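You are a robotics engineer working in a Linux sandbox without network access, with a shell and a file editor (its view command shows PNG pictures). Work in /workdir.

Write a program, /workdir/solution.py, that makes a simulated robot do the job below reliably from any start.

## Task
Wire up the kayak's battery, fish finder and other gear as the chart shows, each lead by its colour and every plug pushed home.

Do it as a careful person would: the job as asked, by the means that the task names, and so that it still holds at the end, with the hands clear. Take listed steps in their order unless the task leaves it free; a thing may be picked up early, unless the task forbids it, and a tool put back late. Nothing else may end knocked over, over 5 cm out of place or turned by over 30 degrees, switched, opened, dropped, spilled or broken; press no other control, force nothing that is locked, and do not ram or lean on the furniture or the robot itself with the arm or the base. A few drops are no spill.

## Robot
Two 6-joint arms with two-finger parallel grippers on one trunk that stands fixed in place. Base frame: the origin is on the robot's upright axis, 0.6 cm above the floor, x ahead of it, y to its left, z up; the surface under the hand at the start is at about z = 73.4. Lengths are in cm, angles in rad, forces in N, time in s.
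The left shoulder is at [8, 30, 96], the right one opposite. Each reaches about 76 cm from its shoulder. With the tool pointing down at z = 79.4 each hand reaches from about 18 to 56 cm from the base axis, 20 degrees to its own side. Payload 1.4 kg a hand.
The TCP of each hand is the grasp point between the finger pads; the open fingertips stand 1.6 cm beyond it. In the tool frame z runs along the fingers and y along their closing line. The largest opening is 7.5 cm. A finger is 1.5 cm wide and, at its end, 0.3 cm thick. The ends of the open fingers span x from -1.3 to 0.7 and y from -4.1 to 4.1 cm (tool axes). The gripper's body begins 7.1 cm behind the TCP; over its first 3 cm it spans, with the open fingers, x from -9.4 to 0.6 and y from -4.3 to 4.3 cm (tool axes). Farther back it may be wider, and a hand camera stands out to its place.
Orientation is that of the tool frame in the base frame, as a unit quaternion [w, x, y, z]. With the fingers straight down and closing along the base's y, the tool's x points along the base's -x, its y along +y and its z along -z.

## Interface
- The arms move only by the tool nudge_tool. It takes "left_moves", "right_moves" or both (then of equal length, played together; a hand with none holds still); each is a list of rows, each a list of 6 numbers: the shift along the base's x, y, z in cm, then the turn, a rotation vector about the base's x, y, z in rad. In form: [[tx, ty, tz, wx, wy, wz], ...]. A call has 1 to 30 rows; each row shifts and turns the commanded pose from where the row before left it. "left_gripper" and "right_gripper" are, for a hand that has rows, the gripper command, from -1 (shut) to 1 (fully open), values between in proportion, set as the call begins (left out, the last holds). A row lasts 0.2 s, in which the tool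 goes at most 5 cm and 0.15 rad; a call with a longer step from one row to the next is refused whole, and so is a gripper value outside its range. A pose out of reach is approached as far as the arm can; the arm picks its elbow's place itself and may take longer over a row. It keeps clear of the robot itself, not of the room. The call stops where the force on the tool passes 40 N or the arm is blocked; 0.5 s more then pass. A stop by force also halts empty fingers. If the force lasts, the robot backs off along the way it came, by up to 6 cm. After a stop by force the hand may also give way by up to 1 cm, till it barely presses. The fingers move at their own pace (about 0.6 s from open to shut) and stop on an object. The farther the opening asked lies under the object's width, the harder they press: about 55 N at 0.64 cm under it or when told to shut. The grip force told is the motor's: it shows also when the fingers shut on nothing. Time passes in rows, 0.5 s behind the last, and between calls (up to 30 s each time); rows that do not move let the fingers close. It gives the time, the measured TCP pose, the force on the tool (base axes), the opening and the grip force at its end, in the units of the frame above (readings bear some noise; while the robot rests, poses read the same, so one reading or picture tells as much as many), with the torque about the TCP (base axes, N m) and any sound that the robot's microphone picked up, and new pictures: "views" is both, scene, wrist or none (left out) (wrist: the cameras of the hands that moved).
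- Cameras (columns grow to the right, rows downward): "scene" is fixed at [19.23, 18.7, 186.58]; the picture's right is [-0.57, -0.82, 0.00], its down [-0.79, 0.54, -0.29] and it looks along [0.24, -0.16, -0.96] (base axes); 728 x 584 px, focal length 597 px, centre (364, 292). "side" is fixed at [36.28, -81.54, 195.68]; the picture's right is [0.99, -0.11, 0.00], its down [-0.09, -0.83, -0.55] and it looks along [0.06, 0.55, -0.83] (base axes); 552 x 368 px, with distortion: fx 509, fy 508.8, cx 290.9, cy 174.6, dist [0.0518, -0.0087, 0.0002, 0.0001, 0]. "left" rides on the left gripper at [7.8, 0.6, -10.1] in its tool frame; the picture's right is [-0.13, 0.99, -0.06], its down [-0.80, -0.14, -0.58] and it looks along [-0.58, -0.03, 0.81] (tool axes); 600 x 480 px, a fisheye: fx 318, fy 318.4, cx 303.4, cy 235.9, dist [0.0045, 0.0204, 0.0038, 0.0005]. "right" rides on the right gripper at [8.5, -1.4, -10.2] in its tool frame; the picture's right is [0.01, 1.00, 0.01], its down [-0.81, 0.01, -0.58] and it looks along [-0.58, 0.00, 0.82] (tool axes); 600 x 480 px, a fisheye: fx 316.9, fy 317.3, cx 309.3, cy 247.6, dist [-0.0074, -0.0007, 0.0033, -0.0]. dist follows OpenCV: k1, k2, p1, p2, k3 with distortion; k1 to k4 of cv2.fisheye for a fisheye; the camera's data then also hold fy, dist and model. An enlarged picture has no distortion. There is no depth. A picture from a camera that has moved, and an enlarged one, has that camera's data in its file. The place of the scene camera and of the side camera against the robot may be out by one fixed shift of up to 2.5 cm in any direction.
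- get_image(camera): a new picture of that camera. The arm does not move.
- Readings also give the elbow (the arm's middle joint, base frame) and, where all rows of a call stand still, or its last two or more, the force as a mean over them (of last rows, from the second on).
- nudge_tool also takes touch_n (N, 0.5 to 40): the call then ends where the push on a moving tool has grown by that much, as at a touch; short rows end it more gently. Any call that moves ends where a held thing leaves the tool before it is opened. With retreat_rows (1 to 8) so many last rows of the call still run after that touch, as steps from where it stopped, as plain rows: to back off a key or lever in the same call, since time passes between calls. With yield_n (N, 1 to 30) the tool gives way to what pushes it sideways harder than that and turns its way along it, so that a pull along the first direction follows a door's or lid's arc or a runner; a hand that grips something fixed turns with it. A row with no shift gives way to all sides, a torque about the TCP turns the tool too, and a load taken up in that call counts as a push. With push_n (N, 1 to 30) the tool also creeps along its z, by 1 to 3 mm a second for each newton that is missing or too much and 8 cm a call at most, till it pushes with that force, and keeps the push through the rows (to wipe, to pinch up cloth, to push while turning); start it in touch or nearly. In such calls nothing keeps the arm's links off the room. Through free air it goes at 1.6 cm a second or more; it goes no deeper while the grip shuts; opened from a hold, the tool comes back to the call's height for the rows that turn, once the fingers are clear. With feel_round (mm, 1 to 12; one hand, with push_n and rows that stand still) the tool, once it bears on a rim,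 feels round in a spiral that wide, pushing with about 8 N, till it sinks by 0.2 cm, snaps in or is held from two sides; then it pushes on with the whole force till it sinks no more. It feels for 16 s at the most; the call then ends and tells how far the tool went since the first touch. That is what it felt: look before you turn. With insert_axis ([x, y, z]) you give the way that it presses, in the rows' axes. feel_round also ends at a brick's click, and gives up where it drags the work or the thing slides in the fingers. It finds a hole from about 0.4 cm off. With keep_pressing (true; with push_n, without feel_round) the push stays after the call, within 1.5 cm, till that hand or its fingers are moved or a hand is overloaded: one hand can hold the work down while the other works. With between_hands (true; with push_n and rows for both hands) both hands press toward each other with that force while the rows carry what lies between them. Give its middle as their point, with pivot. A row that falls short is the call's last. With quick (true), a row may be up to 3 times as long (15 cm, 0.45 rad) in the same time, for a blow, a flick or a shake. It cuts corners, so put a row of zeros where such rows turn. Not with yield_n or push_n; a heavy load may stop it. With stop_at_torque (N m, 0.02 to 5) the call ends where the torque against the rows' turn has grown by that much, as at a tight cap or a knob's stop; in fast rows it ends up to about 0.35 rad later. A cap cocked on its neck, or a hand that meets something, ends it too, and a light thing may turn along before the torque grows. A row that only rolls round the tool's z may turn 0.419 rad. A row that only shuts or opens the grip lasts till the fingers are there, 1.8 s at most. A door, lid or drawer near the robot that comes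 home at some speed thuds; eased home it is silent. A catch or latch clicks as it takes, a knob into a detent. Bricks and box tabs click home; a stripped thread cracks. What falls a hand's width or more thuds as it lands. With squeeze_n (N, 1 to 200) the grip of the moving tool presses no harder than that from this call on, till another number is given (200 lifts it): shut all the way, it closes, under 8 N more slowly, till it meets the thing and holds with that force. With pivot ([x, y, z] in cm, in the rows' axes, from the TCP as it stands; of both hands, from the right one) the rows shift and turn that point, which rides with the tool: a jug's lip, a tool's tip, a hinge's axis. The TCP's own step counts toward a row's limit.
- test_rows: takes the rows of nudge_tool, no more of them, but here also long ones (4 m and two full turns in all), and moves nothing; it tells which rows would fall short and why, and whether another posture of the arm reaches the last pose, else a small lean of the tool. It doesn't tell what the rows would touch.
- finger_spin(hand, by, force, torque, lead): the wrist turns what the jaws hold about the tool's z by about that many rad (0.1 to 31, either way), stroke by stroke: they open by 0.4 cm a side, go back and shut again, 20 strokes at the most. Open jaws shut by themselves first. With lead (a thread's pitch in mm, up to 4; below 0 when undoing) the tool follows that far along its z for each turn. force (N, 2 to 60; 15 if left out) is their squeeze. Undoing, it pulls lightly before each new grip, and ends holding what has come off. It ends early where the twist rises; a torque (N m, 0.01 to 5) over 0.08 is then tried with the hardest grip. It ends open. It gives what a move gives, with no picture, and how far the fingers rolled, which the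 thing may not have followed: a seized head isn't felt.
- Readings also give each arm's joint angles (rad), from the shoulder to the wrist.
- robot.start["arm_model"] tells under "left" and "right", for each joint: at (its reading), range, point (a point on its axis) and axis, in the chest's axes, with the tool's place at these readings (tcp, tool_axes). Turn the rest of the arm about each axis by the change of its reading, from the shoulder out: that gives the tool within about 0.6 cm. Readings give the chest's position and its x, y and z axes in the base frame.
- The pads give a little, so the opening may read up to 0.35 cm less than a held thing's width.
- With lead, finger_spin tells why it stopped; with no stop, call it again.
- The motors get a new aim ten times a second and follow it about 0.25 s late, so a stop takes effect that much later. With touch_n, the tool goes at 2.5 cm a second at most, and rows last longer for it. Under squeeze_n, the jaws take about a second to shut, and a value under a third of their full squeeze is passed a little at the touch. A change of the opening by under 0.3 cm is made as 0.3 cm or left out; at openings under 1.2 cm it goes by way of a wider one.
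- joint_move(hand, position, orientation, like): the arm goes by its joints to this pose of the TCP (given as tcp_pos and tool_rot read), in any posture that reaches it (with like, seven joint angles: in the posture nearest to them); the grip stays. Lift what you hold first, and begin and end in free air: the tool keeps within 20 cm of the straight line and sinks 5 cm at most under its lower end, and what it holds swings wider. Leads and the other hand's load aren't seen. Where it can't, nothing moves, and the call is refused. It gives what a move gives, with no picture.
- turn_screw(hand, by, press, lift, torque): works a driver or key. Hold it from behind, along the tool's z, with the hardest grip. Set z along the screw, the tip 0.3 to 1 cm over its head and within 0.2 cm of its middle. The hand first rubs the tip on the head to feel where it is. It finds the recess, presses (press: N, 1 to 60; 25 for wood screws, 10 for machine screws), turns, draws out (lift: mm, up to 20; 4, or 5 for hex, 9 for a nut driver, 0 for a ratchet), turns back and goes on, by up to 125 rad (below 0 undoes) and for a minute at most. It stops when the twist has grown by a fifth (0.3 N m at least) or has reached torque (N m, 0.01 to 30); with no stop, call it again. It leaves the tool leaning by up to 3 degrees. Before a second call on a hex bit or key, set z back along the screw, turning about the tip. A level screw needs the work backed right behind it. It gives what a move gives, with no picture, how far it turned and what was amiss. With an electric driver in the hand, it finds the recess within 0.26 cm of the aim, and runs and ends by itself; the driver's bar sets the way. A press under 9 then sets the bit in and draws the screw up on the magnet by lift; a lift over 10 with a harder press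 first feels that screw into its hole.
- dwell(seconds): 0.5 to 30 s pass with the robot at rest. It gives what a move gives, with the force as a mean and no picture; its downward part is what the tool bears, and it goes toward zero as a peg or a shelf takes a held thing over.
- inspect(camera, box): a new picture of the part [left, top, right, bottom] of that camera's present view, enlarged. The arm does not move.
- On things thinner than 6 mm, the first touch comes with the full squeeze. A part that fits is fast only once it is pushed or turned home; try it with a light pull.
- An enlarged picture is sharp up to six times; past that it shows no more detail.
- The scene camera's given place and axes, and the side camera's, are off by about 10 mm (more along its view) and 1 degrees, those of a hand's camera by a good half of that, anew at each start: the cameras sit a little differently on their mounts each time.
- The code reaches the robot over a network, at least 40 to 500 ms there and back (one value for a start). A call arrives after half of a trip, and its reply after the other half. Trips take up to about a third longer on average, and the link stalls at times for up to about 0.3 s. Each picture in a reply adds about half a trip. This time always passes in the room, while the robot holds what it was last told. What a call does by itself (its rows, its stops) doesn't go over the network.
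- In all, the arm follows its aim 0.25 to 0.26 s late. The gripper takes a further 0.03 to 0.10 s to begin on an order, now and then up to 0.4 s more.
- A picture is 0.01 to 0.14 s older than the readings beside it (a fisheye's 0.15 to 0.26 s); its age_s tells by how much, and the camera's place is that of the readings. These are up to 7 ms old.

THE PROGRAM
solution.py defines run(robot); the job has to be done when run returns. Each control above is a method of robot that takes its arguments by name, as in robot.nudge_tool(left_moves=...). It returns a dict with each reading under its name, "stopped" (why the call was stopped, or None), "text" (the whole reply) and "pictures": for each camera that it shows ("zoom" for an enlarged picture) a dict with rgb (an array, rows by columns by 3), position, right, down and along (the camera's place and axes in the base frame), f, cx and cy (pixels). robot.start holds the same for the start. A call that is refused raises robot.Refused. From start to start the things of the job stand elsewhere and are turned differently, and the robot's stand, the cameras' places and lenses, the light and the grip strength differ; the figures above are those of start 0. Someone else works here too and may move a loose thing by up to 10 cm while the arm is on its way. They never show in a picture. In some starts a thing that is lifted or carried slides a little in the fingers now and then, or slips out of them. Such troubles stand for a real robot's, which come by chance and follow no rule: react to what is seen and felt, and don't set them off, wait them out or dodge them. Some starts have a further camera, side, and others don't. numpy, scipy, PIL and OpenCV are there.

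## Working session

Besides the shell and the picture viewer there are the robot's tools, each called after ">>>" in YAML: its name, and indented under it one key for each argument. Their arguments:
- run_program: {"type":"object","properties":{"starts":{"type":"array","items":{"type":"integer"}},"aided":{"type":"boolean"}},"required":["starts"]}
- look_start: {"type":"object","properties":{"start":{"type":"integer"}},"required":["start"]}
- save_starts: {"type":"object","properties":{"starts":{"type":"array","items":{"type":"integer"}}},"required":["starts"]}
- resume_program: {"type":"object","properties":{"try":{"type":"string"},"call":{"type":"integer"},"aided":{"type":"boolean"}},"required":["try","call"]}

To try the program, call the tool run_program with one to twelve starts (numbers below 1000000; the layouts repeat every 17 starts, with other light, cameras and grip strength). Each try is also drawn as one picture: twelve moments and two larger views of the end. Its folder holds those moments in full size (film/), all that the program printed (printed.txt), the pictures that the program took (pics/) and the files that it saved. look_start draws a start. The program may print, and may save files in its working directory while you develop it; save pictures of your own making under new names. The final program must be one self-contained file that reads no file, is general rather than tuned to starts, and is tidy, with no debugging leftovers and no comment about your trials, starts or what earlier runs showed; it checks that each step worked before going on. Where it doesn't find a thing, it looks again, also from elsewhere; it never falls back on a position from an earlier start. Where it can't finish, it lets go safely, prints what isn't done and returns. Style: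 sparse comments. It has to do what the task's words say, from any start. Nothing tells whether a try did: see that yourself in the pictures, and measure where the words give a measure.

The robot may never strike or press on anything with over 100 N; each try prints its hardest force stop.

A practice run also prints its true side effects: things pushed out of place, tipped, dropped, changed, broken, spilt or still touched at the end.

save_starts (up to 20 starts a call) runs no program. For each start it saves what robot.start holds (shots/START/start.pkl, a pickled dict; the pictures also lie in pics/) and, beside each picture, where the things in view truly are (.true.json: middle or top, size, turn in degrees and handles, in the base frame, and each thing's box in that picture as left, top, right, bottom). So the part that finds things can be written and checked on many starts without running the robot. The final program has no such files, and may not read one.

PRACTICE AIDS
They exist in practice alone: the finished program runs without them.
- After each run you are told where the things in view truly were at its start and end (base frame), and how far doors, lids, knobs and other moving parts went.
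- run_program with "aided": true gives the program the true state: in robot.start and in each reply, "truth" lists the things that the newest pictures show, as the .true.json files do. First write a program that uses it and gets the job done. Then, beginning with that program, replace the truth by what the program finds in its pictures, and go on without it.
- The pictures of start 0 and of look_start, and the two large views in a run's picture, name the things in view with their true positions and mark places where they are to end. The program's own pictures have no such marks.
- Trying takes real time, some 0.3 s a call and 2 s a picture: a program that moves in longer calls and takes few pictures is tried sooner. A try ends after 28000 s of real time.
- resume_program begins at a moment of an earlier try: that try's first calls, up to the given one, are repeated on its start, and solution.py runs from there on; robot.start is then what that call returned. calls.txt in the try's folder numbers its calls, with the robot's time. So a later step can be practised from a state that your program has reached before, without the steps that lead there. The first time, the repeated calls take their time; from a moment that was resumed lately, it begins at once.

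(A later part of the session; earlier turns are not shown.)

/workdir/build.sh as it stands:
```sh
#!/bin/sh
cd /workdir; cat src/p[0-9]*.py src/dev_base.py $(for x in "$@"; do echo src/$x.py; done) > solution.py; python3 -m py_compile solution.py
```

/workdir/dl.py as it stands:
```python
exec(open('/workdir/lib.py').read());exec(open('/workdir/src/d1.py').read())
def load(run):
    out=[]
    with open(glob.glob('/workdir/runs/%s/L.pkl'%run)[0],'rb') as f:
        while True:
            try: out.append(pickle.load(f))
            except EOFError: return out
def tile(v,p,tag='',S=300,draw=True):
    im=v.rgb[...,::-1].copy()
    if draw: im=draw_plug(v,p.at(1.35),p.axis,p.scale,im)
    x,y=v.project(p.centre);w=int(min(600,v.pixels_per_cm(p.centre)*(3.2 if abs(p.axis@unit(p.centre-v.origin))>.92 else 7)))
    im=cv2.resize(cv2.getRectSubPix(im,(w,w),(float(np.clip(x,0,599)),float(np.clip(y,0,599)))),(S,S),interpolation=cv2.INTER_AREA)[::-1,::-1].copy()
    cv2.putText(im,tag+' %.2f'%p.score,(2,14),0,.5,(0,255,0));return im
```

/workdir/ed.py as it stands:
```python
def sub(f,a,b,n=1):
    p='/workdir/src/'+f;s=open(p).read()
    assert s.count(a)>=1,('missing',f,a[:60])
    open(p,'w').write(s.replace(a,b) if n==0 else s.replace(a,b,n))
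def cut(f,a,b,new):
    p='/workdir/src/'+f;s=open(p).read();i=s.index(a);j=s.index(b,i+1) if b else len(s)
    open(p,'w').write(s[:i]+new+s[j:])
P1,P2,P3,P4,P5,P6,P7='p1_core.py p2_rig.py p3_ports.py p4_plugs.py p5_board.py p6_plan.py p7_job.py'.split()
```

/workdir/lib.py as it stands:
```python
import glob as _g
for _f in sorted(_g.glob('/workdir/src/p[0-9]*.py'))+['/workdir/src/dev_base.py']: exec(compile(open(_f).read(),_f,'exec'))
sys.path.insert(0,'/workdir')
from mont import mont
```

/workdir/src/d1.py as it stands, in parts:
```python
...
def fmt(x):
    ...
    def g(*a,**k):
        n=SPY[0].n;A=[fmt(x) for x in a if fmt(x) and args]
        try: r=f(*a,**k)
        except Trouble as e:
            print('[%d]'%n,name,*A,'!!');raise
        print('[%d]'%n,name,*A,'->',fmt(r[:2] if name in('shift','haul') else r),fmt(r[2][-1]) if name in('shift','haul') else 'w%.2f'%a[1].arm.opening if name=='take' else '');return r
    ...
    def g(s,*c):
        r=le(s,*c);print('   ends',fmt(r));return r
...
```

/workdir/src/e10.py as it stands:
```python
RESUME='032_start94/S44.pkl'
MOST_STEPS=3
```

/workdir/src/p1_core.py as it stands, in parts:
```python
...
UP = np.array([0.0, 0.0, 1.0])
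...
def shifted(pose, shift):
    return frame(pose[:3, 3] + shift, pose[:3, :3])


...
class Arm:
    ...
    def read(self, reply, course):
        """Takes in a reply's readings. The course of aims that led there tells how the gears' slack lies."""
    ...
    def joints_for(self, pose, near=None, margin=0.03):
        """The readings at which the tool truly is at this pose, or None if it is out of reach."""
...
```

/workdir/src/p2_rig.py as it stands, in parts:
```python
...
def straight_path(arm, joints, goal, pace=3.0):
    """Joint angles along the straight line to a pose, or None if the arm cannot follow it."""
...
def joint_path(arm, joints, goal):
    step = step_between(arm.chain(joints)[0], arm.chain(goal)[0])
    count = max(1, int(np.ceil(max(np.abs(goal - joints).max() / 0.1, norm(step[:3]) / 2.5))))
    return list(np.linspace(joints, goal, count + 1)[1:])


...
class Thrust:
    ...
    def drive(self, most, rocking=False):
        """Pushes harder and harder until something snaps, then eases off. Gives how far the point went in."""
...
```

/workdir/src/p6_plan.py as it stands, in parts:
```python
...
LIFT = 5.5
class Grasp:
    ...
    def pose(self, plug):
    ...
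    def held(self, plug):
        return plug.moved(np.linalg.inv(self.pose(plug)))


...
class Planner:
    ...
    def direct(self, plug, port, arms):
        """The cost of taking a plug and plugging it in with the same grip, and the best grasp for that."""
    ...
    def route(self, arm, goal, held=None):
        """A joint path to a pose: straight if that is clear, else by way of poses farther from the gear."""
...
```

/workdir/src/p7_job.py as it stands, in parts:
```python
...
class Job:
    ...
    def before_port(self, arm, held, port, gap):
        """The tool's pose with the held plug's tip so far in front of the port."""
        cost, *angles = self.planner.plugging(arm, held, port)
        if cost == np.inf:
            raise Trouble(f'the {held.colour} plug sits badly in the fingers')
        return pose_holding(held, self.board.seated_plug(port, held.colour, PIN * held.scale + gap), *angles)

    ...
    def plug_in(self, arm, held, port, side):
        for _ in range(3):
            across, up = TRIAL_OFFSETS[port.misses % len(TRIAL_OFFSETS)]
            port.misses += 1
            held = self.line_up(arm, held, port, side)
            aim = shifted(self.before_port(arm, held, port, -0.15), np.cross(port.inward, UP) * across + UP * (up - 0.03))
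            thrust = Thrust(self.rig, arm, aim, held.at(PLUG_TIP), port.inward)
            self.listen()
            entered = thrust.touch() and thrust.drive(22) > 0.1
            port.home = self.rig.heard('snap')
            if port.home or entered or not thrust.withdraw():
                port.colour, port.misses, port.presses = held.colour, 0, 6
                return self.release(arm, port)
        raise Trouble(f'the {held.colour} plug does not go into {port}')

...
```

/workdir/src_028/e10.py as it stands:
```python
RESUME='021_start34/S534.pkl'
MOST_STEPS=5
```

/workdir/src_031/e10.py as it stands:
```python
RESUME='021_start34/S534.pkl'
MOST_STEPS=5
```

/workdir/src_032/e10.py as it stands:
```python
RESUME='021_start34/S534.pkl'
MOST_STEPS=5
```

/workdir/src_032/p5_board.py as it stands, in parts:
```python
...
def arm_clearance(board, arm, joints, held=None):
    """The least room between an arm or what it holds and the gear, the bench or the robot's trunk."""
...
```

>>> resume_program:
  try: "031_start79"
  call: 27

```text
start 79: the program ran to its end; ended at 167 s after 55 calls; force stops 0; side effects: none; picture: runs/035_start79/film.png
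truly, at the start (base frame, cm): white lead middle [33.5, -6.2, 74.4]; white plug middle [41.9, 21.8, 74.8], turned -180.0 degrees; white plug middle [26.7, -34.9, 74.8], turned 105.0 degrees; blue lead middle [35.4, -31.9, 74.5]; blue plug middle [39.8, -11.8, 74.8], turned 133.0 degrees; blue plug middle [29.5, -51.5, 74.8], turned -137.0 degrees; yellow lead middle [45.0, 27.5, 74.4]; yellow plug middle [49.0, 43.1, 74.8], turned -149.0 degrees; yellow plug middle [43.8, 11.2, 74.8], turned -9.0 degrees; green lead middle [37.1, -35.8, 74.4]; green plug middle [33.3, -20.2, 74.8], turned 176.0 degrees; green plug middle [37.5, -51.8, 74.8], turned -93.0 degrees; red lead middle [30.9, 18.1, 74.4]; red plug middle [37.1, 33.1, 74.8], turned -72.0 degrees; red plug middle [29.2, 1.6, 74.8], turned 176.0 degrees; kayak battery middle [54.3, -7.1, 83.2], turned -99.0 degrees
truly, at the end (base frame, cm): white lead middle [33.5, -6.2, 74.4]; white plug middle [41.9, 21.8, 74.8], turned -180.0 degrees; white plug middle [26.7, -34.9, 74.8], turned 105.0 degrees; blue lead middle [32.8, -30.8, 74.6]; blue plug middle [40.0, -11.5, 74.8], turned 144.0 degrees; blue plug middle [29.6, -50.7, 74.8], turned 81.0 degrees; yellow lead middle [45.0, 27.5, 74.4]; yellow plug middle [49.0, 43.1, 74.8], turned -149.0 degrees; yellow plug middle [43.8, 11.2, 74.8], turned -9.0 degrees; green lead middle [34.6, -21.4, 75.6]; green plug middle [44.5, -13.1, 78.5], turned -4.0 degrees; green plug middle [32.3, -36.7, 74.9], turned 180.0 degrees; red lead middle [30.9, 18.1, 74.4]; red plug middle [37.1, 33.1, 74.8], turned -72.0 degrees; red plug middle [29.2, 1.6, 74.8], turned 176.0 degrees; kayak battery middle [54.3, -7.1, 83.2], turned -99.0 degrees
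```

```bash
cd /workdir && grep "^push\|pressing" runs/035_start79/printed.txt | cut -c1-420; printf "RESUME='032_start94/S44.pkl'\nMOST_STEPS=3\n" > src/e10.py; ./build.sh d1 e10
```

```text
push tilt0 roll0 3N:0.16,-0.06,0.04 9N:0.36,-0.17,0.02 13N:0.51,-0.27,-0.00 16N:0.54,-0.32,0.01 19N:0.65,-0.33,-0.01 22N:0.69,-0.41,0.00 0N:0.74,-0.19,0.04 MISS g0.53
```

>>> resume_program:
  try: "032_start94"
  call: 44

```text
start 94: the program ran to its end; ended at 234 s after 67 calls; force stops 0; side effects: none; picture: runs/036_start94/film.png
truly, at the start (base frame, cm): white lead middle [28.5, 12.4, 74.0]; white plug middle [27.4, 42.6, 74.4], turned 6.0 degrees; white plug middle [29.6, -17.7, 74.4], turned 13.0 degrees; blue lead middle [32.2, -17.2, 74.0]; blue plug middle [36.2, 3.0, 74.4], turned -10.0 degrees; blue plug middle [27.3, -37.3, 74.4], turned 157.0 degrees; yellow lead middle [34.7, 19.3, 74.4]; yellow plug middle [30.4, 35.0, 74.5], turned -164.0 degrees; yellow plug middle [41.0, 6.5, 74.5], turned 5.0 degrees; green lead middle [40.5, -32.1, 74.0]; green plug middle [35.0, -18.0, 74.4], turned -171.0 degrees; green plug middle [52.3, -42.4, 74.5], turned 144.0 degrees; red lead middle [40.8, 29.3, 74.0]; red plug middle [36.5, 45.2, 74.4], turned -165.0 degrees; red plug middle [45.0, 13.2, 74.4], turned 23.0 degrees; kayak battery middle [53.5, 4.3, 82.8], turned -93.0 degrees
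truly, at the end (base frame, cm): white lead middle [29.5, 16.1, 74.4]; white plug middle [31.2, 46.1, 74.6], turned -98.0 degrees; white plug middle [29.5, -14.0, 74.4], turned 155.0 degrees; blue lead middle [32.2, -17.2, 74.0]; blue plug middle [36.2, 3.0, 74.4], turned -13.0 degrees; blue plug middle [27.3, -37.3, 74.4], turned 151.0 degrees; yellow lead middle [34.7, 19.3, 74.4]; yellow plug middle [30.4, 35.0, 74.4], turned -165.0 degrees; yellow plug middle [41.0, 6.5, 74.5], turned 5.0 degrees; green lead middle [34.5, -11.2, 75.7]; green plug middle [44.8, -2.8, 78.2], turned 33.0 degrees; green plug middle [31.6, -26.3, 74.5], turned 172.0 degrees; red lead middle [37.9, 32.5, 74.0]; red plug middle [36.6, 48.8, 74.4], turned -167.0 degrees; red plug middle [39.8, 16.2, 74.4], turned -9.0 degrees; kayak battery middle [53.5, 4.3, 82.8], turned -93.0 degrees
```

```bash
cd /workdir && grep "^push\|pressing" runs/036_start94/printed.txt | cut -c1-420
```

```text
push tilt0 roll0 3N:0.17,-0.10,-0.01 9N:0.23,-0.19,-0.02 13N:0.24,-0.25,-0.06 16N:0.27,-0.31,-0.07 19N:0.28,-0.34,-0.10 22N:0.28,-0.38,-0.09 0N:0.41,-0.30,0.03 MISS g0.12
[91] pressing battery SOLAR 31 -> (R g[-0.29 -0.    1.7 ] y-180 r62 s0.00 0) 
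push tilt0 roll-0 9N:0.08,-0.19,-0.00 13N:0.10,-0.25,-0.02 16N:0.14,-0.29,-0.04 19N:0.22,-0.36,-0.02 22N:0.25,-0.39,-0.01 25N:0.40,-0.45,-0.02 heard: snap 28N:1.00,-0.50,0.25 0N:1.13,-0.35,0.44 HOME g1.00
```

```bash
cd /workdir && cat > tmp/e.py <<'EOF'
from ed import *
sub(P7,"thrust.drive(22) > 0.1","thrust.drive(22, rocking=True) > 0.1")
EOF
python3 - < tmp/e.py; ./build.sh d1; rm -rf src_037; cp -r src src_037; python3 -c "print([(s,s%17) for s in (91,92,93,95,96,97,98,99,101,102,104,121)])"
```

```text
[(91, 6), (92, 7), (93, 8), (95, 10), (96, 11), (97, 12), (98, 13), (99, 14), (101, 16), (102, 0), (104, 2), (121, 2)]
```

>>> run_program:
  starts: [91,92,93,95,96,97,98,99,101,102,104,121]

```text
start 91: the program ran to its end; ended at 870 s after 461 calls; force stops 0; side effects: none; picture: runs/037_start91/film.png
truly, at the start (base frame, cm): white lead middle [37.9, -18.0, 74.5]; white plug middle [44.7, 7.6, 74.9], turned 13.0 degrees; white plug middle [35.5, -45.6, 74.9], turned -9.0 degrees; blue lead middle [47.9, -27.1, 74.5]; blue plug middle [43.6, -8.5, 74.9], turned 106.0 degrees; blue plug middle [48.2, -47.6, 74.9], turned -177.0 degrees; yellow lead middle [30.8, 21.0, 74.5]; yellow plug middle [33.6, 37.3, 74.9], turned -38.0 degrees; yellow plug middle [29.4, 4.5, 74.9], turned -150.0 degrees; green lead middle [36.9, -37.0, 74.8]; green plug middle [36.8, -21.1, 75.0], turned -98.0 degrees; green plug middle [39.3, -52.8, 74.9], turned 27.0 degrees; red lead middle [38.1, 15.8, 74.5]; red plug middle [43.5, 31.3, 74.9], turned -22.0 degrees; red plug middle [31.7, 0.6, 74.9], turned -69.0 degrees; kayak battery middle [54.4, -3.7, 82.9], turned -74.0 degrees
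truly, at the end (base frame, cm): white lead middle [34.2, -24.6, 75.9]; white plug middle [46.1, -3.7, 78.5], turned 95.0 degrees; white plug middle [47.1, -43.3, 78.5], turned 169.0 degrees; blue lead middle [39.0, -23.0, 77.6]; blue plug middle [47.4, -8.2, 78.5], turned -175.0 degrees; blue plug middle [47.4, -35.3, 78.5], turned -91.0 degrees; yellow lead middle [40.4, 21.6, 76.7]; yellow plug middle [49.0, 27.1, 78.5], turned -91.0 degrees; yellow plug middle [48.4, 16.7, 78.7], turned -89.0 degrees; green lead middle [40.0, -19.2, 77.1]; green plug middle [48.6, -12.7, 78.5], turned 25.0 degrees; green plug middle [47.8, -25.9, 78.5], turned -113.0 degrees; red lead middle [42.2, 10.0, 78.2]; red plug middle [48.4, 11.5, 78.5], turned -87.0 degrees; red plug middle [44.8, 1.0, 78.5], turned 103.0 degrees; kayak battery middle [54.4, -3.7, 82.9], turned -74.0 degrees

start 92: the program ran to its end; ended at 752 s after 410 calls; force stops 0; side effects: none; picture: runs/037_start92/film.png
truly, at the start (base frame, cm): white lead middle [44.4, -2.3, 73.4]; white plug middle [40.3, 27.3, 73.7], turned 178.0 degrees; white plug middle [41.1, -31.0, 73.8], turned -115.0 degrees; blue lead middle [51.4, -22.7, 73.4]; blue plug middle [50.5, -2.3, 73.8], turned -172.0 degrees; blue plug middle [53.1, -42.2, 73.8], turned -2.0 degrees; yellow lead middle [40.1, 22.4, 73.3]; yellow plug middle [40.6, 37.8, 73.7], turned -152.0 degrees; yellow plug middle [41.3, 6.3, 73.7], turned -2.0 degrees; green lead middle [44.0, -24.7, 73.3]; green plug middle [44.1, -8.8, 73.7], turned 12.0 degrees; green plug middle [39.8, -39.8, 73.7], turned 164.0 degrees; red lead middle [53.2, 21.4, 73.3]; red plug middle [50.9, 37.1, 73.7], turned 17.0 degrees; red plug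 middle [52.8, 5.9, 73.7], turned -118.0 degrees; kayak battery middle [60.1, -5.3, 81.6], turned -90.0 degrees
truly, at the end (base frame, cm): white lead middle [41.4, -23.4, 74.9]; white plug middle [52.2, -3.0, 77.3], turned 9.0 degrees; white plug middle [54.6, -38.8, 77.2], turned 172.0 degrees; blue lead middle [45.1, -20.6, 75.2]; blue plug middle [52.1, -7.7, 77.2], turned 69.0 degrees; blue plug middle [54.9, -30.8, 77.3], turned 90.0 degrees; yellow lead middle [47.5, 27.9, 75.7]; yellow plug middle [56.2, 31.6, 77.3], turned -25.0 degrees; yellow plug middle [55.5, 21.3, 77.3], turned 150.0 degrees; green lead middle [45.2, -17.0, 75.6]; green plug middle [52.0, -12.3, 77.2], turned 2.0 degrees; green plug middle [55.2, -21.4, 77.3], turned 168.0 degrees; red lead middle [46.1, 10.2, 75.9]; red plug middle [55.5, 16.0, 77.3], turned -27.0 degrees; red plug middle [52.2, 1.7, 77.2], turned 108.0 degrees; kayak battery middle [60.1, -5.3, 81.6], turned -90.0 degrees

start 93: the program ran to its end; ended at 786 s after 437 calls; force stops 0; side effects: none; picture: runs/037_start93/film.png
truly, at the start (base frame, cm): white lead middle [28.4, -0.6, 74.3]; white plug middle [29.3, 29.1, 74.7], turned -38.0 degrees; white plug middle [26.3, -30.2, 74.7], turned -13.0 degrees; blue lead middle [31.1, -20.9, 74.3]; blue plug middle [36.8, -1.1, 74.7], turned -30.0 degrees; blue plug middle [25.5, -40.6, 74.7], turned 175.0 degrees; yellow lead middle [45.5, 27.4, 74.3]; yellow plug middle [51.1, 42.2, 74.7], turned -64.0 degrees; yellow plug middle [46.8, 11.3, 74.7], turned -174.0 degrees; green lead middle [44.4, -20.8, 74.3]; green plug middle [46.8, -5.5, 74.7], turned -139.0 degrees; green plug middle [36.4, -34.2, 74.7], turned -44.0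 degrees; red lead middle [43.2, 21.1, 74.7]; red plug middle [37.0, 34.5, 74.7], turned -12.0 degrees; red plug middle [42.2, 6.8, 74.8], turned -147.0 degrees; kayak battery middle [55.9, -2.7, 82.7], turned -85.0 degrees
truly, at the end (base frame, cm): white lead middle [33.3, -19.7, 75.8]; white plug middle [47.9, -1.0, 78.3], turned -21.0 degrees; white plug middle [44.0, -39.3, 78.3], turned -100.0 degrees; blue lead middle [37.7, -18.0, 76.3]; blue plug middle [48.2, -5.7, 78.2], turned -4.0 degrees; blue plug middle [44.8, -31.3, 78.3], turned 136.0 degrees; yellow lead middle [41.6, 25.2, 76.4]; yellow plug middle [50.4, 30.9, 78.3], turned 32.0 degrees; yellow plug middle [49.2, 20.7, 78.4], turned -54.0 degrees; green lead middle [39.1, -14.8, 77.0]; green plug middle [48.6, -10.3, 78.3], turned 77.0 degrees; green plug middle [45.8, -21.8, 78.3], turned 166.0 degrees; red lead middle [41.9, 12.8, 76.8]; red plug middle [48.8, 15.5, 78.3], turned 34.0 degrees; red plug middle [47.4, 3.7, 78.3], turned 95.0 degrees; kayak battery middle [56.0, -2.7, 82.7], turned -85.0 degrees

start 95: the program ran to its end; ended at 1203 s after 585 calls; force stops 0; side effects: none; picture: runs/037_start95/film.png
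truly, at the start (base frame, cm): white lead middle [41.1, -9.0, 74.2]; white plug middle [48.5, 20.2, 74.7], turned -8.0 degrees; white plug middle [33.6, -38.2, 74.7], turned 169.0 degrees; blue lead middle [41.1, -25.9, 74.4]; blue plug middle [36.1, -6.3, 74.7], turned -131.0 degrees; blue plug middle [44.6, -45.7, 74.7], turned 8.0 degrees; yellow lead middle [35.3, 29.5, 74.2]; yellow plug middle [36.8, 45.8, 74.7], turned -149.0 degrees; yellow plug middle [36.6, 13.1, 74.7], turned -137.0 degrees; green lead middle [46.2, -23.3, 74.2]; green plug middle [44.4, -7.3, 74.7], turned 19.0 degrees; green plug middle [49.0, -39.2, 74.7], turned 179.0 degrees; red lead middle [36.8, 30.2, 74.5]; red plug middle [41.7, 44.3, 74.7], turned -133.0 degrees; red plug middle [42.4, 15.7, 74.7], turned 54.0 degrees; kayak battery middle [57.2, 3.4, 83.0], turned -76.0 degrees
truly, at the end (base frame, cm): white lead middle [35.8, -15.4, 75.8]; white plug middle [48.5, 3.9, 78.5], turned 110.0 degrees; white plug middle [48.8, -34.3, 78.4], turned 134.0 degrees; blue lead middle [40.9, -14.6, 76.6]; blue plug middle [49.7, -0.9, 78.4], turned 47.0 degrees; blue plug middle [49.3, -26.4, 78.5], turned 52.0 degrees; yellow lead middle [44.3, 31.9, 77.1]; yellow plug middle [53.4, 35.9, 78.5], turned -93.0 degrees; yellow plug middle [52.7, 25.7, 78.5], turned -93.0 degrees; green lead middle [41.8, -11.7, 77.3]; green plug middle [50.7, -5.6, 78.4], turned 99.0 degrees; green plug middle [50.0, -17.0, 78.4], turned 88.0 degrees; red lead middle [41.6, 15.6, 79.1]; red plug middle [52.3, 20.2, 78.4], turned -50.0 degrees; red plug middle [47.3, 8.7, 78.4], turned -79.0 degrees; kayak battery middle [57.2, 3.4, 83.0], turned -76.0 degrees

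start 96: the program ran to its end; ended at 688 s after 375 calls; force stops 0; side effects: none; picture: runs/037_start96/film.png
truly, at the start (base frame, cm): white lead middle [33.5, -6.2, 74.4]; white plug middle [41.9, 21.8, 74.8], turned -180.0 degrees; white plug middle [26.7, -34.9, 74.8], turned 105.0 degrees; blue lead middle [35.4, -31.9, 74.5]; blue plug middle [39.8, -11.8, 74.8], turned 133.0 degrees; blue plug middle [29.5, -51.5, 74.8], turned -137.0 degrees; yellow lead middle [45.0, 27.5, 74.4]; yellow plug middle [49.0, 43.1, 74.8], turned -149.0 degrees; yellow plug middle [43.8, 11.2, 74.8], turned -9.0 degrees; green lead middle [37.1, -35.8, 74.4]; green plug middle [33.3, -20.2, 74.8], turned 176.0 degrees; green plug middle [37.5, -51.8, 74.8], turned -93.0 degrees; red lead middle [30.9, 18.1, 74.4]; red plug middle [37.1, 33.1, 74.8], turned -72.0 degrees; red plug middle [29.2, 1.6, 74.8], turned 176.0 degrees; kayak battery middle [54.3, -7.1, 83.2], turned -99.0 degrees
truly, at the end (base frame, cm): white lead middle [32.4, -21.9, 75.8]; white plug middle [46.4, -3.4, 78.6], turned 7.0 degrees; white plug middle [42.5, -43.0, 78.6], turned 144.0 degrees; blue lead middle [35.9, -20.6, 77.2]; blue plug middle [45.6, -8.3, 78.6], turned -28.0 degrees; blue plug middle [43.1, -35.0, 78.6], turned 148.0 degrees; yellow lead middle [37.6, 23.5, 77.1]; yellow plug middle [46.6, 27.4, 78.7], turned -112.0 degrees; yellow plug middle [46.0, 17.2, 78.6], turned 163.0 degrees; green lead middle [36.1, -17.6, 77.2]; green plug middle [44.8, -13.1, 78.6], turned 48.0 degrees; green plug middle [43.6, -25.5, 78.7], turned -94.0 degrees; red lead middle [37.6, 7.3, 77.3]; red plug middle [45.7, 11.6, 78.6], turned -84.0 degrees; red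 plug middle [47.1, 1.6, 78.6], turned 139.0 degrees; kayak battery middle [54.3, -7.1, 83.2], turned -99.0 degrees

start 97: the program ran to its end; ended at 986 s after 474 calls; force stops 0; side effects: none; picture: runs/037_start97/film.png
truly, at the start (base frame, cm): white lead middle [44.4, 9.9, 73.8]; white plug middle [50.5, 39.3, 74.2], turned 157.0 degrees; white plug middle [36.8, -19.2, 74.2], turned -108.0 degrees; blue lead middle [38.5, -13.4, 73.8]; blue plug middle [39.3, 6.1, 74.2], turned -27.0 degrees; blue plug middle [40.9, -32.5, 74.2], turned -32.0 degrees; yellow lead middle [45.1, 31.9, 73.8]; yellow plug middle [40.1, 47.5, 74.2], turned -6.0 degrees; yellow plug middle [44.2, 16.0, 74.2], turned 171.0 degrees; green lead middle [44.5, -22.8, 73.8]; green plug middle [43.5, -7.1, 74.2], turned -52.0 degrees; green plug middle [49.7, -38.0, 74.2], turned -156.0 degrees; red lead middle [53.2, 30.8, 73.8]; red plug middle [54.8, 47.1, 74.2], turned -28.0 degrees; red plug middle [52.3, 14.3, 74.2], turned -176.0 degrees; kayak battery middle [64.5, 8.1, 82.4], turned -80.0 degrees
truly, at the end (base frame, cm): white lead middle [45.3, -5.9, 76.1]; white plug middle [56.4, 8.4, 77.9], turned 97.0 degrees; white plug middle [52.1, -29.3, 77.9], turned 87.0 degrees; blue lead middle [46.9, -10.3, 76.4]; blue plug middle [57.6, 3.6, 77.9], turned -4.0 degrees; blue plug middle [52.5, -21.4, 77.9], turned 94.0 degrees; yellow lead middle [46.3, 36.6, 76.4]; yellow plug middle [55.4, 41.0, 77.9], turned 11.0 degrees; yellow plug middle [54.8, 30.8, 77.9], turned 168.0 degrees; green lead middle [47.8, -5.8, 75.8]; green plug middle [58.6, -1.1, 77.8], turned -76.0 degrees; green plug middle [53.0, -11.9, 77.9], turned 93.0 degrees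; red lead middle [46.6, 18.9, 76.1]; red plug middle [54.6, 25.3, 77.9], turned 80.0 degrees; red plug middle [55.4, 13.2, 77.9], turned -80.0 degrees; kayak battery middle [65.1, 7.8, 82.4], turned -77.0 degrees

start 98: the program ran to its end; ended at 872 s after 456 calls; force stops 0; side effects: none; picture: runs/037_start98/film.png
truly, at the start (base frame, cm): white lead middle [30.2, -6.7, 74.3]; white plug middle [31.2, 22.0, 74.7], turned -167.0 degrees; white plug middle [24.0, -35.8, 74.7], turned -143.0 degrees; blue lead middle [38.2, -29.1, 74.5]; blue plug middle [33.6, -9.2, 74.7], turned 31.0 degrees; blue plug middle [38.4, -49.5, 74.7], turned -176.0 degrees; yellow lead middle [40.8, 10.4, 74.3]; yellow plug middle [40.8, 27.0, 74.7], turned -38.0 degrees; yellow plug middle [40.9, -6.2, 74.7], turned -148.0 degrees; green lead middle [40.8, -22.5, 74.4]; green plug middle [38.7, -6.8, 74.7], turned -50.0 degrees; green plug middle [38.1, -37.7, 74.8], turned -113.0 degrees; red lead middle [46.4, 18.5, 74.4]; red plug middle [49.5, 34.4, 74.7], turned -117.0 degrees; red plug middle [43.4, 2.3, 74.7], turned -79.0 degrees; kayak battery middle [56.1, -4.2, 82.8], turned -84.0 degrees
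truly, at the end (base frame, cm): white lead middle [33.6, -22.0, 75.7]; white plug middle [47.8, -2.7, 78.3], turned -3.0 degrees; white plug middle [43.7, -43.0, 78.3], turned 152.0 degrees; blue lead middle [38.2, -20.9, 76.9]; blue plug middle [48.3, -7.5, 78.3], turned 95.0 degrees; blue plug middle [44.7, -35.1, 78.5], turned 82.0 degrees; yellow lead middle [41.7, 23.3, 77.3]; yellow plug middle [51.1, 27.1, 78.4], turned -17.0 degrees; yellow plug middle [49.8, 16.9, 78.5], turned -84.0 degrees; green lead middle [39.1, -18.3, 77.0]; green plug middle [48.7, -12.1, 78.4], turned 44.0 degrees; green plug middle [45.7, -25.6, 78.4], turned 158.0 degrees; red lead middle [40.4, 9.7, 77.1]; red plug middle [49.3, 11.6, 78.4], turned 95.0 degrees; red plug middle [47.3, 2.1, 78.4], turned 102.0 degrees; kayak battery middle [56.1, -4.2, 82.8], turned -84.0 degrees

start 99: the program ran to its end; ended at 1328 s after 623 calls; force stops 0; side effects: none; picture: runs/037_start99/film.png
truly, at the start (base frame, cm): white lead middle [41.6, -6.7, 75.1]; white plug middle [49.0, 22.4, 75.4], turned -105.0 degrees; white plug middle [35.5, -36.1, 75.4], turned -102.0 degrees; blue lead middle [37.0, -23.0, 75.2]; blue plug middle [35.4, -2.5, 75.3], turned -3.0 degrees; blue plug middle [38.2, -43.4, 75.3], turned -176.0 degrees; yellow lead middle [40.4, 31.5, 75.0]; yellow plug middle [42.2, 48.0, 75.3], turned -53.0 degrees; yellow plug middle [37.2, 15.3, 75.3], turned -166.0 degrees; green lead middle [47.2, -29.4, 75.0]; green plug middle [46.1, -13.5, 75.3], turned -76.0 degrees; green plug middle [47.6, -45.5, 75.3], turned 87.0 degrees; red lead middle [47.0, 22.0, 75.0]; red plug middle [44.8, 38.4, 75.3], turned -103.0 degrees; red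 plug middle [46.6, 5.5, 75.3], turned -34.0 degrees; kayak battery middle [58.4, 3.2, 83.4], turned -74.0 degrees
truly, at the end (base frame, cm): white lead middle [39.0, -19.4, 76.6]; white plug middle [50.2, 3.0, 79.0], turned -70.0 degrees; white plug middle [51.6, -35.9, 79.0], turned -90.0 degrees; blue lead middle [42.9, -14.9, 77.1]; blue plug middle [51.5, -1.5, 79.0], turned -71.0 degrees; blue plug middle [51.5, -27.9, 79.0], turned -91.0 degrees; yellow lead middle [41.3, 28.9, 78.0]; yellow plug middle [50.1, 34.5, 79.0], turned -31.0 degrees; yellow plug middle [50.2, 24.2, 79.1], turned -15.0 degrees; green lead middle [43.9, -12.2, 77.9]; green plug middle [53.0, -6.0, 79.0], turned -13.0 degrees; green plug middle [51.2, -18.5, 79.0], turned 147.0 degrees; red lead middle [41.0, 12.5, 77.8]; red plug middle [50.2, 18.9, 79.0], turned -89.0 degrees; red plug middle [48.8, 7.6, 79.0], turned -73.0 degrees; kayak battery middle [58.6, 3.2, 83.4], turned -73.0 degrees

start 101: the program ran to its end; ended at 1168 s after 614 calls; force stops 0; side effects: none; picture: runs/037_start101/film.png
truly, at the start (base frame, cm): white lead middle [29.4, -14.7, 74.1]; white plug middle [32.5, 15.0, 74.4], turned 141.0 degrees; white plug middle [22.8, -43.5, 74.4], turned -21.0 degrees; blue lead middle [30.5, -18.8, 74.0]; blue plug middle [31.4, 1.9, 74.4], turned 174.0 degrees; blue plug middle [29.8, -39.4, 74.4], turned 113.0 degrees; yellow lead middle [41.9, 10.5, 74.3]; yellow plug middle [40.3, 26.8, 74.4], turned 12.0 degrees; yellow plug middle [38.4, -5.4, 74.4], turned 159.0 degrees; green lead middle [33.1, -31.6, 74.0]; green plug middle [34.5, -16.0, 74.4], turned -4.0 degrees; green plug middle [35.5, -47.4, 74.4], turned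 -168.0 degrees; red lead middle [45.1, 18.5, 74.2]; red plug middle [49.3, 34.6, 74.4], turned -20.0 degrees; red plug middle [40.7, 2.5, 74.5], turned -106.0 degrees; kayak battery middle [50.3, -7.4, 82.8], turned -94.0 degrees
truly, at the end (base frame, cm): white lead middle [29.2, -23.4, 75.5]; white plug middle [42.2, -4.3, 78.2], turned 36.0 degrees; white plug middle [41.2, -43.1, 78.2], turned -108.0 degrees; blue lead middle [33.1, -21.6, 76.2]; blue plug middle [41.8, -9.3, 78.2], turned 8.0 degrees; blue plug middle [42.1, -35.1, 78.2], turned 172.0 degrees; yellow lead middle [39.4, 23.2, 76.7]; yellow plug middle [48.7, 27.0, 78.2], turned -94.0 degrees; yellow plug middle [47.6, 16.8, 78.2], turned -96.0 degrees; green lead middle [33.8, -19.1, 77.1]; green plug middle [41.5, -14.1, 78.1], turned 17.0 degrees; green plug middle [43.1, -25.7, 78.2], turned -89.0 degrees; red lead middle [36.2, 7.2, 76.7]; red plug middle [47.0, 11.3, 78.2], turned 71.0 degrees; red plug middle [42.5, 0.6, 78.2], turned -146.0 degrees; kayak battery middle [50.3, -7.4, 82.8], turned -94.0 degrees

start 102: the program ran to its end; ended at 910 s after 416 calls; force stops 0; side effects: none; picture: runs/037_start102/film.png
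truly, at the start (base frame, cm): white lead middle [32.9, -9.7, 73.6]; white plug middle [31.4, 19.4, 74.1], turned -4.0 degrees; white plug middle [40.8, -38.2, 74.1], turned -11.0 degrees; blue lead middle [44.2, -19.4, 73.7]; blue plug middle [44.4, 1.1, 74.1], turned 11.0 degrees; blue plug middle [42.5, -39.6, 74.1], turned -156.0 degrees; yellow lead middle [43.6, 24.0, 73.9]; yellow plug middle [48.4, 39.8, 74.1], turned -112.0 degrees; yellow plug middle [40.0, 7.9, 74.1], turned -18.0 degrees; green lead middle [46.0, -29.3, 73.9]; green plug middle [46.6, -14.4, 74.1], turned -102.0 degrees; green plug middle [48.2, -44.0, 74.1], turned -109.0 degrees; red lead middle [44.3, 31.5, 73.7]; red plug middle [42.8, 47.8, 74.1], turned -84.0 degrees; red plug middle [47.8, 15.4, 74.1], turned 6.0 degrees; kayak battery middle [58.0, 7.6, 82.0], turned -85.0 degrees
truly, at the end (base frame, cm): white lead middle [40.3, -12.8, 75.1]; white plug middle [49.9, 9.2, 77.7], turned -64.0 degrees; white plug middle [53.5, -32.8, 77.7], turned 146.0 degrees; blue lead middle [44.2, -10.7, 76.4]; blue plug middle [50.3, 4.5, 77.7], turned -40.0 degrees; blue plug middle [53.3, -24.8, 77.7], turned 5.0 degrees; yellow lead middle [41.7, 31.7, 77.1]; yellow plug middle [50.2, 37.5, 77.7], turned -73.0 degrees; yellow plug middle [50.5, 27.2, 77.7], turned -85.0 degrees; green lead middle [44.3, -7.3, 76.8]; green plug middle [50.7, -0.1, 77.7], turned 20.0 degrees; green plug middle [52.9, -15.4, 77.8], turned 17.0 degrees; red lead middle [41.7, 19.5, 76.4]; red plug middle [50.8, 22.0, 77.7], turned 19.0 degrees; red plug middle [49.5, 13.9, 77.7], turned -87.0 degrees; kayak battery middle [58.0, 7.6, 82.0], turned -85.0 degrees

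start 104: the program ran to its end; ended at 1187 s after 591 calls; force stops 0; side effects: none; picture: runs/037_start104/film.png
truly, at the start (base frame, cm): white lead middle [37.1, 11.4, 74.7]; white plug middle [29.2, 40.4, 75.1], turned -1.0 degrees; white plug middle [45.0, -17.6, 75.1], turned 3.0 degrees; blue lead middle [36.7, -14.0, 74.7]; blue plug middle [32.2, 6.0, 75.1], turned 168.0 degrees; blue plug middle [39.5, -34.4, 75.1], turned 154.0 degrees; yellow lead middle [36.8, 30.5, 74.7]; yellow plug middle [37.9, 46.9, 75.1], turned -18.0 degrees; yellow plug middle [37.7, 14.0, 75.1], turned -148.0 degrees; green lead middle [47.7, -26.2, 74.7]; green plug middle [47.5, -10.2, 75.1], turned -23.0 degrees; green plug middle [48.3, -42.1, 75.1], turned 14.0 degrees; red lead middle [39.7, 22.8, 74.9]; red plug middle [42.5, 37.8, 75.1], turned -118.0 degrees; red plug middle [43.4, 7.8, 75.1], turned 27.0 degrees; kayak battery middle [54.9, -1.2, 83.1], turned -81.0 degrees
truly, at the end (base frame, cm): white lead middle [35.2, -18.9, 76.4]; white plug middle [46.6, -0.1, 78.7], turned -78.0 degrees; white plug middle [50.6, -35.1, 78.7], turned -89.0 degrees; blue lead middle [39.5, -16.8, 76.6]; blue plug middle [47.4, -4.8, 78.7], turned 33.0 degrees; blue plug middle [50.4, -27.1, 78.7], turned 171.0 degrees; yellow lead middle [38.3, 29.7, 77.9]; yellow plug middle [46.9, 35.3, 78.8], turned 172.0 degrees; yellow plug middle [47.3, 24.9, 78.8], turned 3.0 degrees; green lead middle [40.4, -13.8, 77.6]; green plug middle [48.1, -9.4, 78.7], turned 37.0 degrees; green plug middle [50.0, -17.6, 78.7], turned -88.0 degrees; red lead middle [38.5, 12.1, 78.0]; red plug middle [47.6, 19.7, 78.7], turned -85.0 degrees; red plug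 middle [45.8, 4.6, 78.8], turned 94.0 degrees; kayak battery middle [54.9, -1.2, 83.1], turned -81.0 degrees

start 121: the program ran to its end; ended at 1436 s after 619 calls; force stops 0; side effects: none; picture: runs/037_start121/film.png
truly, at the start (base frame, cm): white lead middle [37.1, 11.4, 74.7]; white plug middle [29.2, 40.4, 75.1], turned -1.0 degrees; white plug middle [45.0, -17.6, 75.1], turned 3.0 degrees; blue lead middle [36.7, -14.0, 74.7]; blue plug middle [32.2, 6.0, 75.1], turned 168.0 degrees; blue plug middle [39.5, -34.4, 75.1], turned 154.0 degrees; yellow lead middle [36.8, 30.5, 74.7]; yellow plug middle [37.9, 46.9, 75.1], turned -18.0 degrees; yellow plug middle [37.7, 14.0, 75.1], turned -148.0 degrees; green lead middle [47.7, -26.2, 74.7]; green plug middle [47.5, -10.2, 75.1], turned -23.0 degrees; green plug middle [48.3, -42.1, 75.1], turned 14.0 degrees; red lead middle [39.7, 22.8, 74.9]; red plug middle [42.5, 37.8, 75.1], turned -118.0 degrees; red plug middle [43.4, 7.8, 75.1], turned 27.0 degrees; kayak battery middle [54.9, -1.2, 83.1], turned -81.0 degrees
truly, at the end (base frame, cm): white lead middle [35.6, -18.2, 76.8]; white plug middle [46.6, -0.1, 78.7], turned 98.0 degrees; white plug middle [50.7, -35.1, 78.7], turned 167.0 degrees; blue lead middle [39.8, -17.4, 77.1]; blue plug middle [47.4, -4.7, 78.7], turned 98.0 degrees; blue plug middle [50.4, -27.2, 78.7], turned 95.0 degrees; yellow lead middle [38.4, 30.1, 77.3]; yellow plug middle [47.0, 35.3, 78.7], turned 64.0 degrees; yellow plug middle [47.3, 25.0, 78.7], turned -174.0 degrees; green lead middle [41.0, -15.7, 77.8]; green plug middle [48.1, -9.4, 78.7], turned 78.0 degrees; green plug middle [49.8, -17.7, 78.7], turned 129.0 degrees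; red lead middle [38.6, 12.9, 78.1]; red plug middle [47.6, 19.7, 78.7], turned -23.0 degrees; red plug middle [45.7, 4.6, 78.7], turned 105.0 degrees; kayak battery middle [54.9, -1.2, 83.1], turned -81.0 degrees
```

```bash
cd /workdir; python3 lg.py '037*' -b | grep -v "MISS 2[12]N d[-0-9.]* g[0-9.]*\( x.\)\?$" | grep -v "cannot be taken" | cut -c1-190; cat > tmp/rk.py <<'EOF'
import re,glob,sys,collections
C=collections.Counter()
for d in sorted(glob.glob('runs/%s*'%sys.argv[1])):
    for l in open(d+'/printed.txt'):
        if l.startswith('push'): C['first' if ' 3N' in l else 'press',l.count('~'),'HOME' in l,'stopped' in l]+=1
for k in sorted(C): print(k,C[k])
EOF
python3 tmp/rk.py 037
```

```text
== 037_start101
202 R w(22,-44)y-116 l48 ! there is no clear way.
250 R w(22,-53)y-127 l48 ! there is no clear way.
267 R w(21,-53)y-125 l48 ! there is no clear way.
341 SH r(40,2)y-110 by ll15r-11rev ~(47,27)>(45,25) t-8 ! the fingers do not hold the red lead as they should.
611 All ten plugs are home. DONE 10 cpu 167.782538285 real 2167.0543673038483
== 037_start102
413 All ten plugs are home. DONE 10 cpu 108.276308075 real 1698.5800697803497
== 037_start104
588 All ten plugs are home. DONE 10 cpu 170.07735094 real 2245.9939889907837
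== 037_start121
27 SH g(47,-12)y90 by rl15r-20 >(38,-4) t21 ! the fingers do not hold the green lead as they should.
42 SH g(48,-11)y117 by rl35r-20 ~(48,-17)>(46,-13) t-14 ! the fingers do not hold the green lead as they should.
140 R g(34,3)y90 r-6 ! the fingers do not get down beside the green lead.
311 SH w(44,-19)y-72 by rl15r11 ~(44,-15)>(41,-32) t-12  # 327 force [([ 8.9, 18.7, -9.5])]
451 SH r(38,27)y76 by ll15r0rev ~(36,11)>(34,19) t-15  # 465 force [([ 6.6, -11.1, -5. ])]
558 L y(33,10)y-92 l45 fis.SON h-0.2 r48 MISS 22N d0.00 g0.04 fis.SON h0.56 r37 HOME 21N d0.47 g0.73
616 All ten plugs are home. DONE 10 cpu 200.243793618 real 2520.056213617325
== 037_start91
458 All ten plugs are home. DONE 10 cpu 126.851424475 real 1724.6089930534363
== 037_start92
407 All ten plugs are home. DONE 10 cpu 98.28140589 real 1562.608388185501
== 037_start93
434 All ten plugs are home. DONE 10 cpu 107.690927003 real 1494.6424670219421
== 037_start95
476 SH r(34,18)y-86 by ll15r0 >(38,21) t0  # 487 force [([-1.1, 0.1, 9.3])]  # 488 force [([-0.1, 0.8, 11.3])]
582 All ten plugs are home. DONE 10 cpu 190.859609523 real 2259.338879108429
== 037_start96
372 All ten plugs are home. DONE 10 cpu 88.567893695 real 1316.9632909297943
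== 037_start97
74 R g(43,2)y34 l48 bat.SOL h0.14 r46 HOME 22N d0.92 g1.62  # 106 force [([-10.5, -6.1, 6. ])]
229 L w(48,31)y80 l48 r-12 bat.LIG h-0.31 r45 MISS 9N d0.72 g0.00 x2 BLOCKED NOT withdraw
471 All ten plugs are home. DONE 10 cpu 125.301113671 real 1928.2379984855652
== 037_start98
341 SH r(40,30)y102 by ll35r0rev ~(42,8)>(41,13) t-10 ! the red lead is not where it was seen.
453 All ten plugs are home. DONE 10 cpu 129.348617396 real 1679.026647567749
== 037_start99
205 PRESS MISS 31N d0.65 g0.65
478 L y(36,10)y-91 ! the fingers do not get down beside the yellow lead.
512 SH y(35,10)y-87 by ll15r0 ~(35,14)>(37,6) t12  # 524 force [([-1.9, 1.3, 9.8])]
620 All ten plugs are home. DONE 10 cpu 166.713355557 real 2411.152266025543
('first', 0, False, True) 1
('first', 0, True, False) 73
('first', 1, True, False) 33
('first', 2, True, False) 6
('first', 3, True, False) 5
('first', 5, False, False) 3
('first', 5, True, False) 1
('press', 0, False, False) 1
('press', 0, True, False) 2
```

```bash
cd /workdir; grep -A12 "^\[229\]" runs/037_start97/printed.txt | grep -v ends | cut -c1-420; grep -A12 "^\[74\]" runs/037_start97/printed.txt | grep  "push\|#" | cut -c1-420; cat > tmp/g.py <<'EOF'
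exec(open('dl.py').read())
for run,n in (('037_start101',202),('037_start101',250),('032_start84',363)):
    r=[r for r in load(run) if r[0]=='fit' and n<r[1]<n+12][-1]
    D=pickle.load(open('runs/%s/S%d.pkl'%(run,n),'rb'));job=Job.__new__(Job);job.__dict__.update(D['job']);b=job.board;P=job.planner;P.arms=D['arms'];a=P.arms[1]
    port=b.ports['stern light','LIGHT'];plug=r[-1];c,g=P.direct(plug,port,[a]);held=g.held(plug)
    a.joints=a.joints_for(shifted(g.pose(plug),UP*LIFT))
    goal=shifted(job.before_port(a,held,port,3),np.cross(port.inward,UP)*-1.4+UP*2.3)
    print(fmt(plug),c,fmt(g),a.joints,a.joints_for(goal))
    p=straight_path(a,a.joints,goal,2.5);print(p is None,np.round([arm_clearance(b,a,j,held) for j in [a.joints]+(p or joint_path(a,a.joints,a.joints_for(goal)))],1))
    try: print(len(P.route(a,goal,held)))
    except Trouble as e: print(e)
EOF
python3 tmp/g.py
```

```text
[229] LOOK cpu81
[232] examine L w[47.6 31.5 74. ] y79 r-0 s0.85 -> ( w[47.7 31.4 74.1] y80 r-4 s0.74 ) 
[234] take G(l l48 r-12) w[47.7 31.4 74.1] y80 r-4 s0.74 -> w[-0.1   0.    1.84] y180 r48 s0.74 w1.17
ring [-0.65  0.01] 1.0 held [-0.02 -0.31] [241] line_up L w[-0.1   0.    1.84] y180 r48 s0.74 battery LIGHT 1.00 -> w[ 0.23 -0.02  2.13] y180 r45 s1.24 
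push tilt0 roll0 3N:0.16,0.11,0.17 3N:0.24,0.01,0.10 9N:0.72,0.20,0.33 stopped in row 4 (left hand): the held thing left the tool; the commanded pose is now the measured one 0N:2.13,0.18,1.33 0N:2.31,-0.05,0.78 MISS g0.00
NOT withdraw
[262] pressing battery LIGHT 31 -> (L w[-0.31  0.    1.68] y180 r58 s0.00 0) 
push tilt0 roll0 9N:0.12,0.11,0.02 13N:0.16,0.19,0.02 heard: snap 16N:0.31,0.26,0.03 0N:0.41,0.15,0.05 HOME g0.31
[274] LOOK cpu87
push tilt0 roll-0 3N:0.19,-0.08,0.06 9N:0.43,-0.21,0.03 13N:0.44,-0.31,0.06 16N:0.54,-0.39,0.09 19N:0.64,-0.45,0.04 22N:0.92,-0.51,0.07 heard: snap ~22N:1.81,-1.08,0.08 0N:1.95,-0.67,0.06 HOME g1.62
  # 106 force [array([-10.5,  -6.1,   6. ])]
w[ 21.5 -44.3  74.5] y-116 r2 s0.54 4.938012040785383 G(r l48 r0) [-0.2   0.17  2.52  0.67  2.38  1.9 ] [-0.47  0.07  2.74 -0.48  1.31 -0.27]
False [1.6 2.7 3.1 3.6 4.  4.  3.3 2.7 2.1 1.7 1.3 1.1 1.1 1.2 1.5 2.  2.6]
there is no clear way
w[ 21.4 -52.6  74.5] y-126 r1 s0.72 3.056983848250186 G(r l48 r0) [-0.55  0.27  2.36  0.55  2.41  1.66] [-0.48  0.07  2.75 -0.51  1.3  -0.27]
False [3.2 3.4 3.7 4.  4.3 4.7 4.8 4.6 3.9 3.2 2.6 2.1 1.7 1.5 1.4 1.4 1.6 2.  2.6]
there is no clear way
w[ 22.  -52.4  74.5] y-127 r1 s0.84 3.9600318714228893 G(r l48 r0) [-0.53  0.3   2.32  0.59  2.41  1.71] [-0.47  0.07  2.75 -0.51  1.3  -0.27]
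False [3.9 3.8 4.  4.5 4.7 5.1 5.3 5.2 4.3 3.6 2.9 2.3 1.9 1.6 1.4 1.4 1.5 1.8 2.3]
there is no clear way
```

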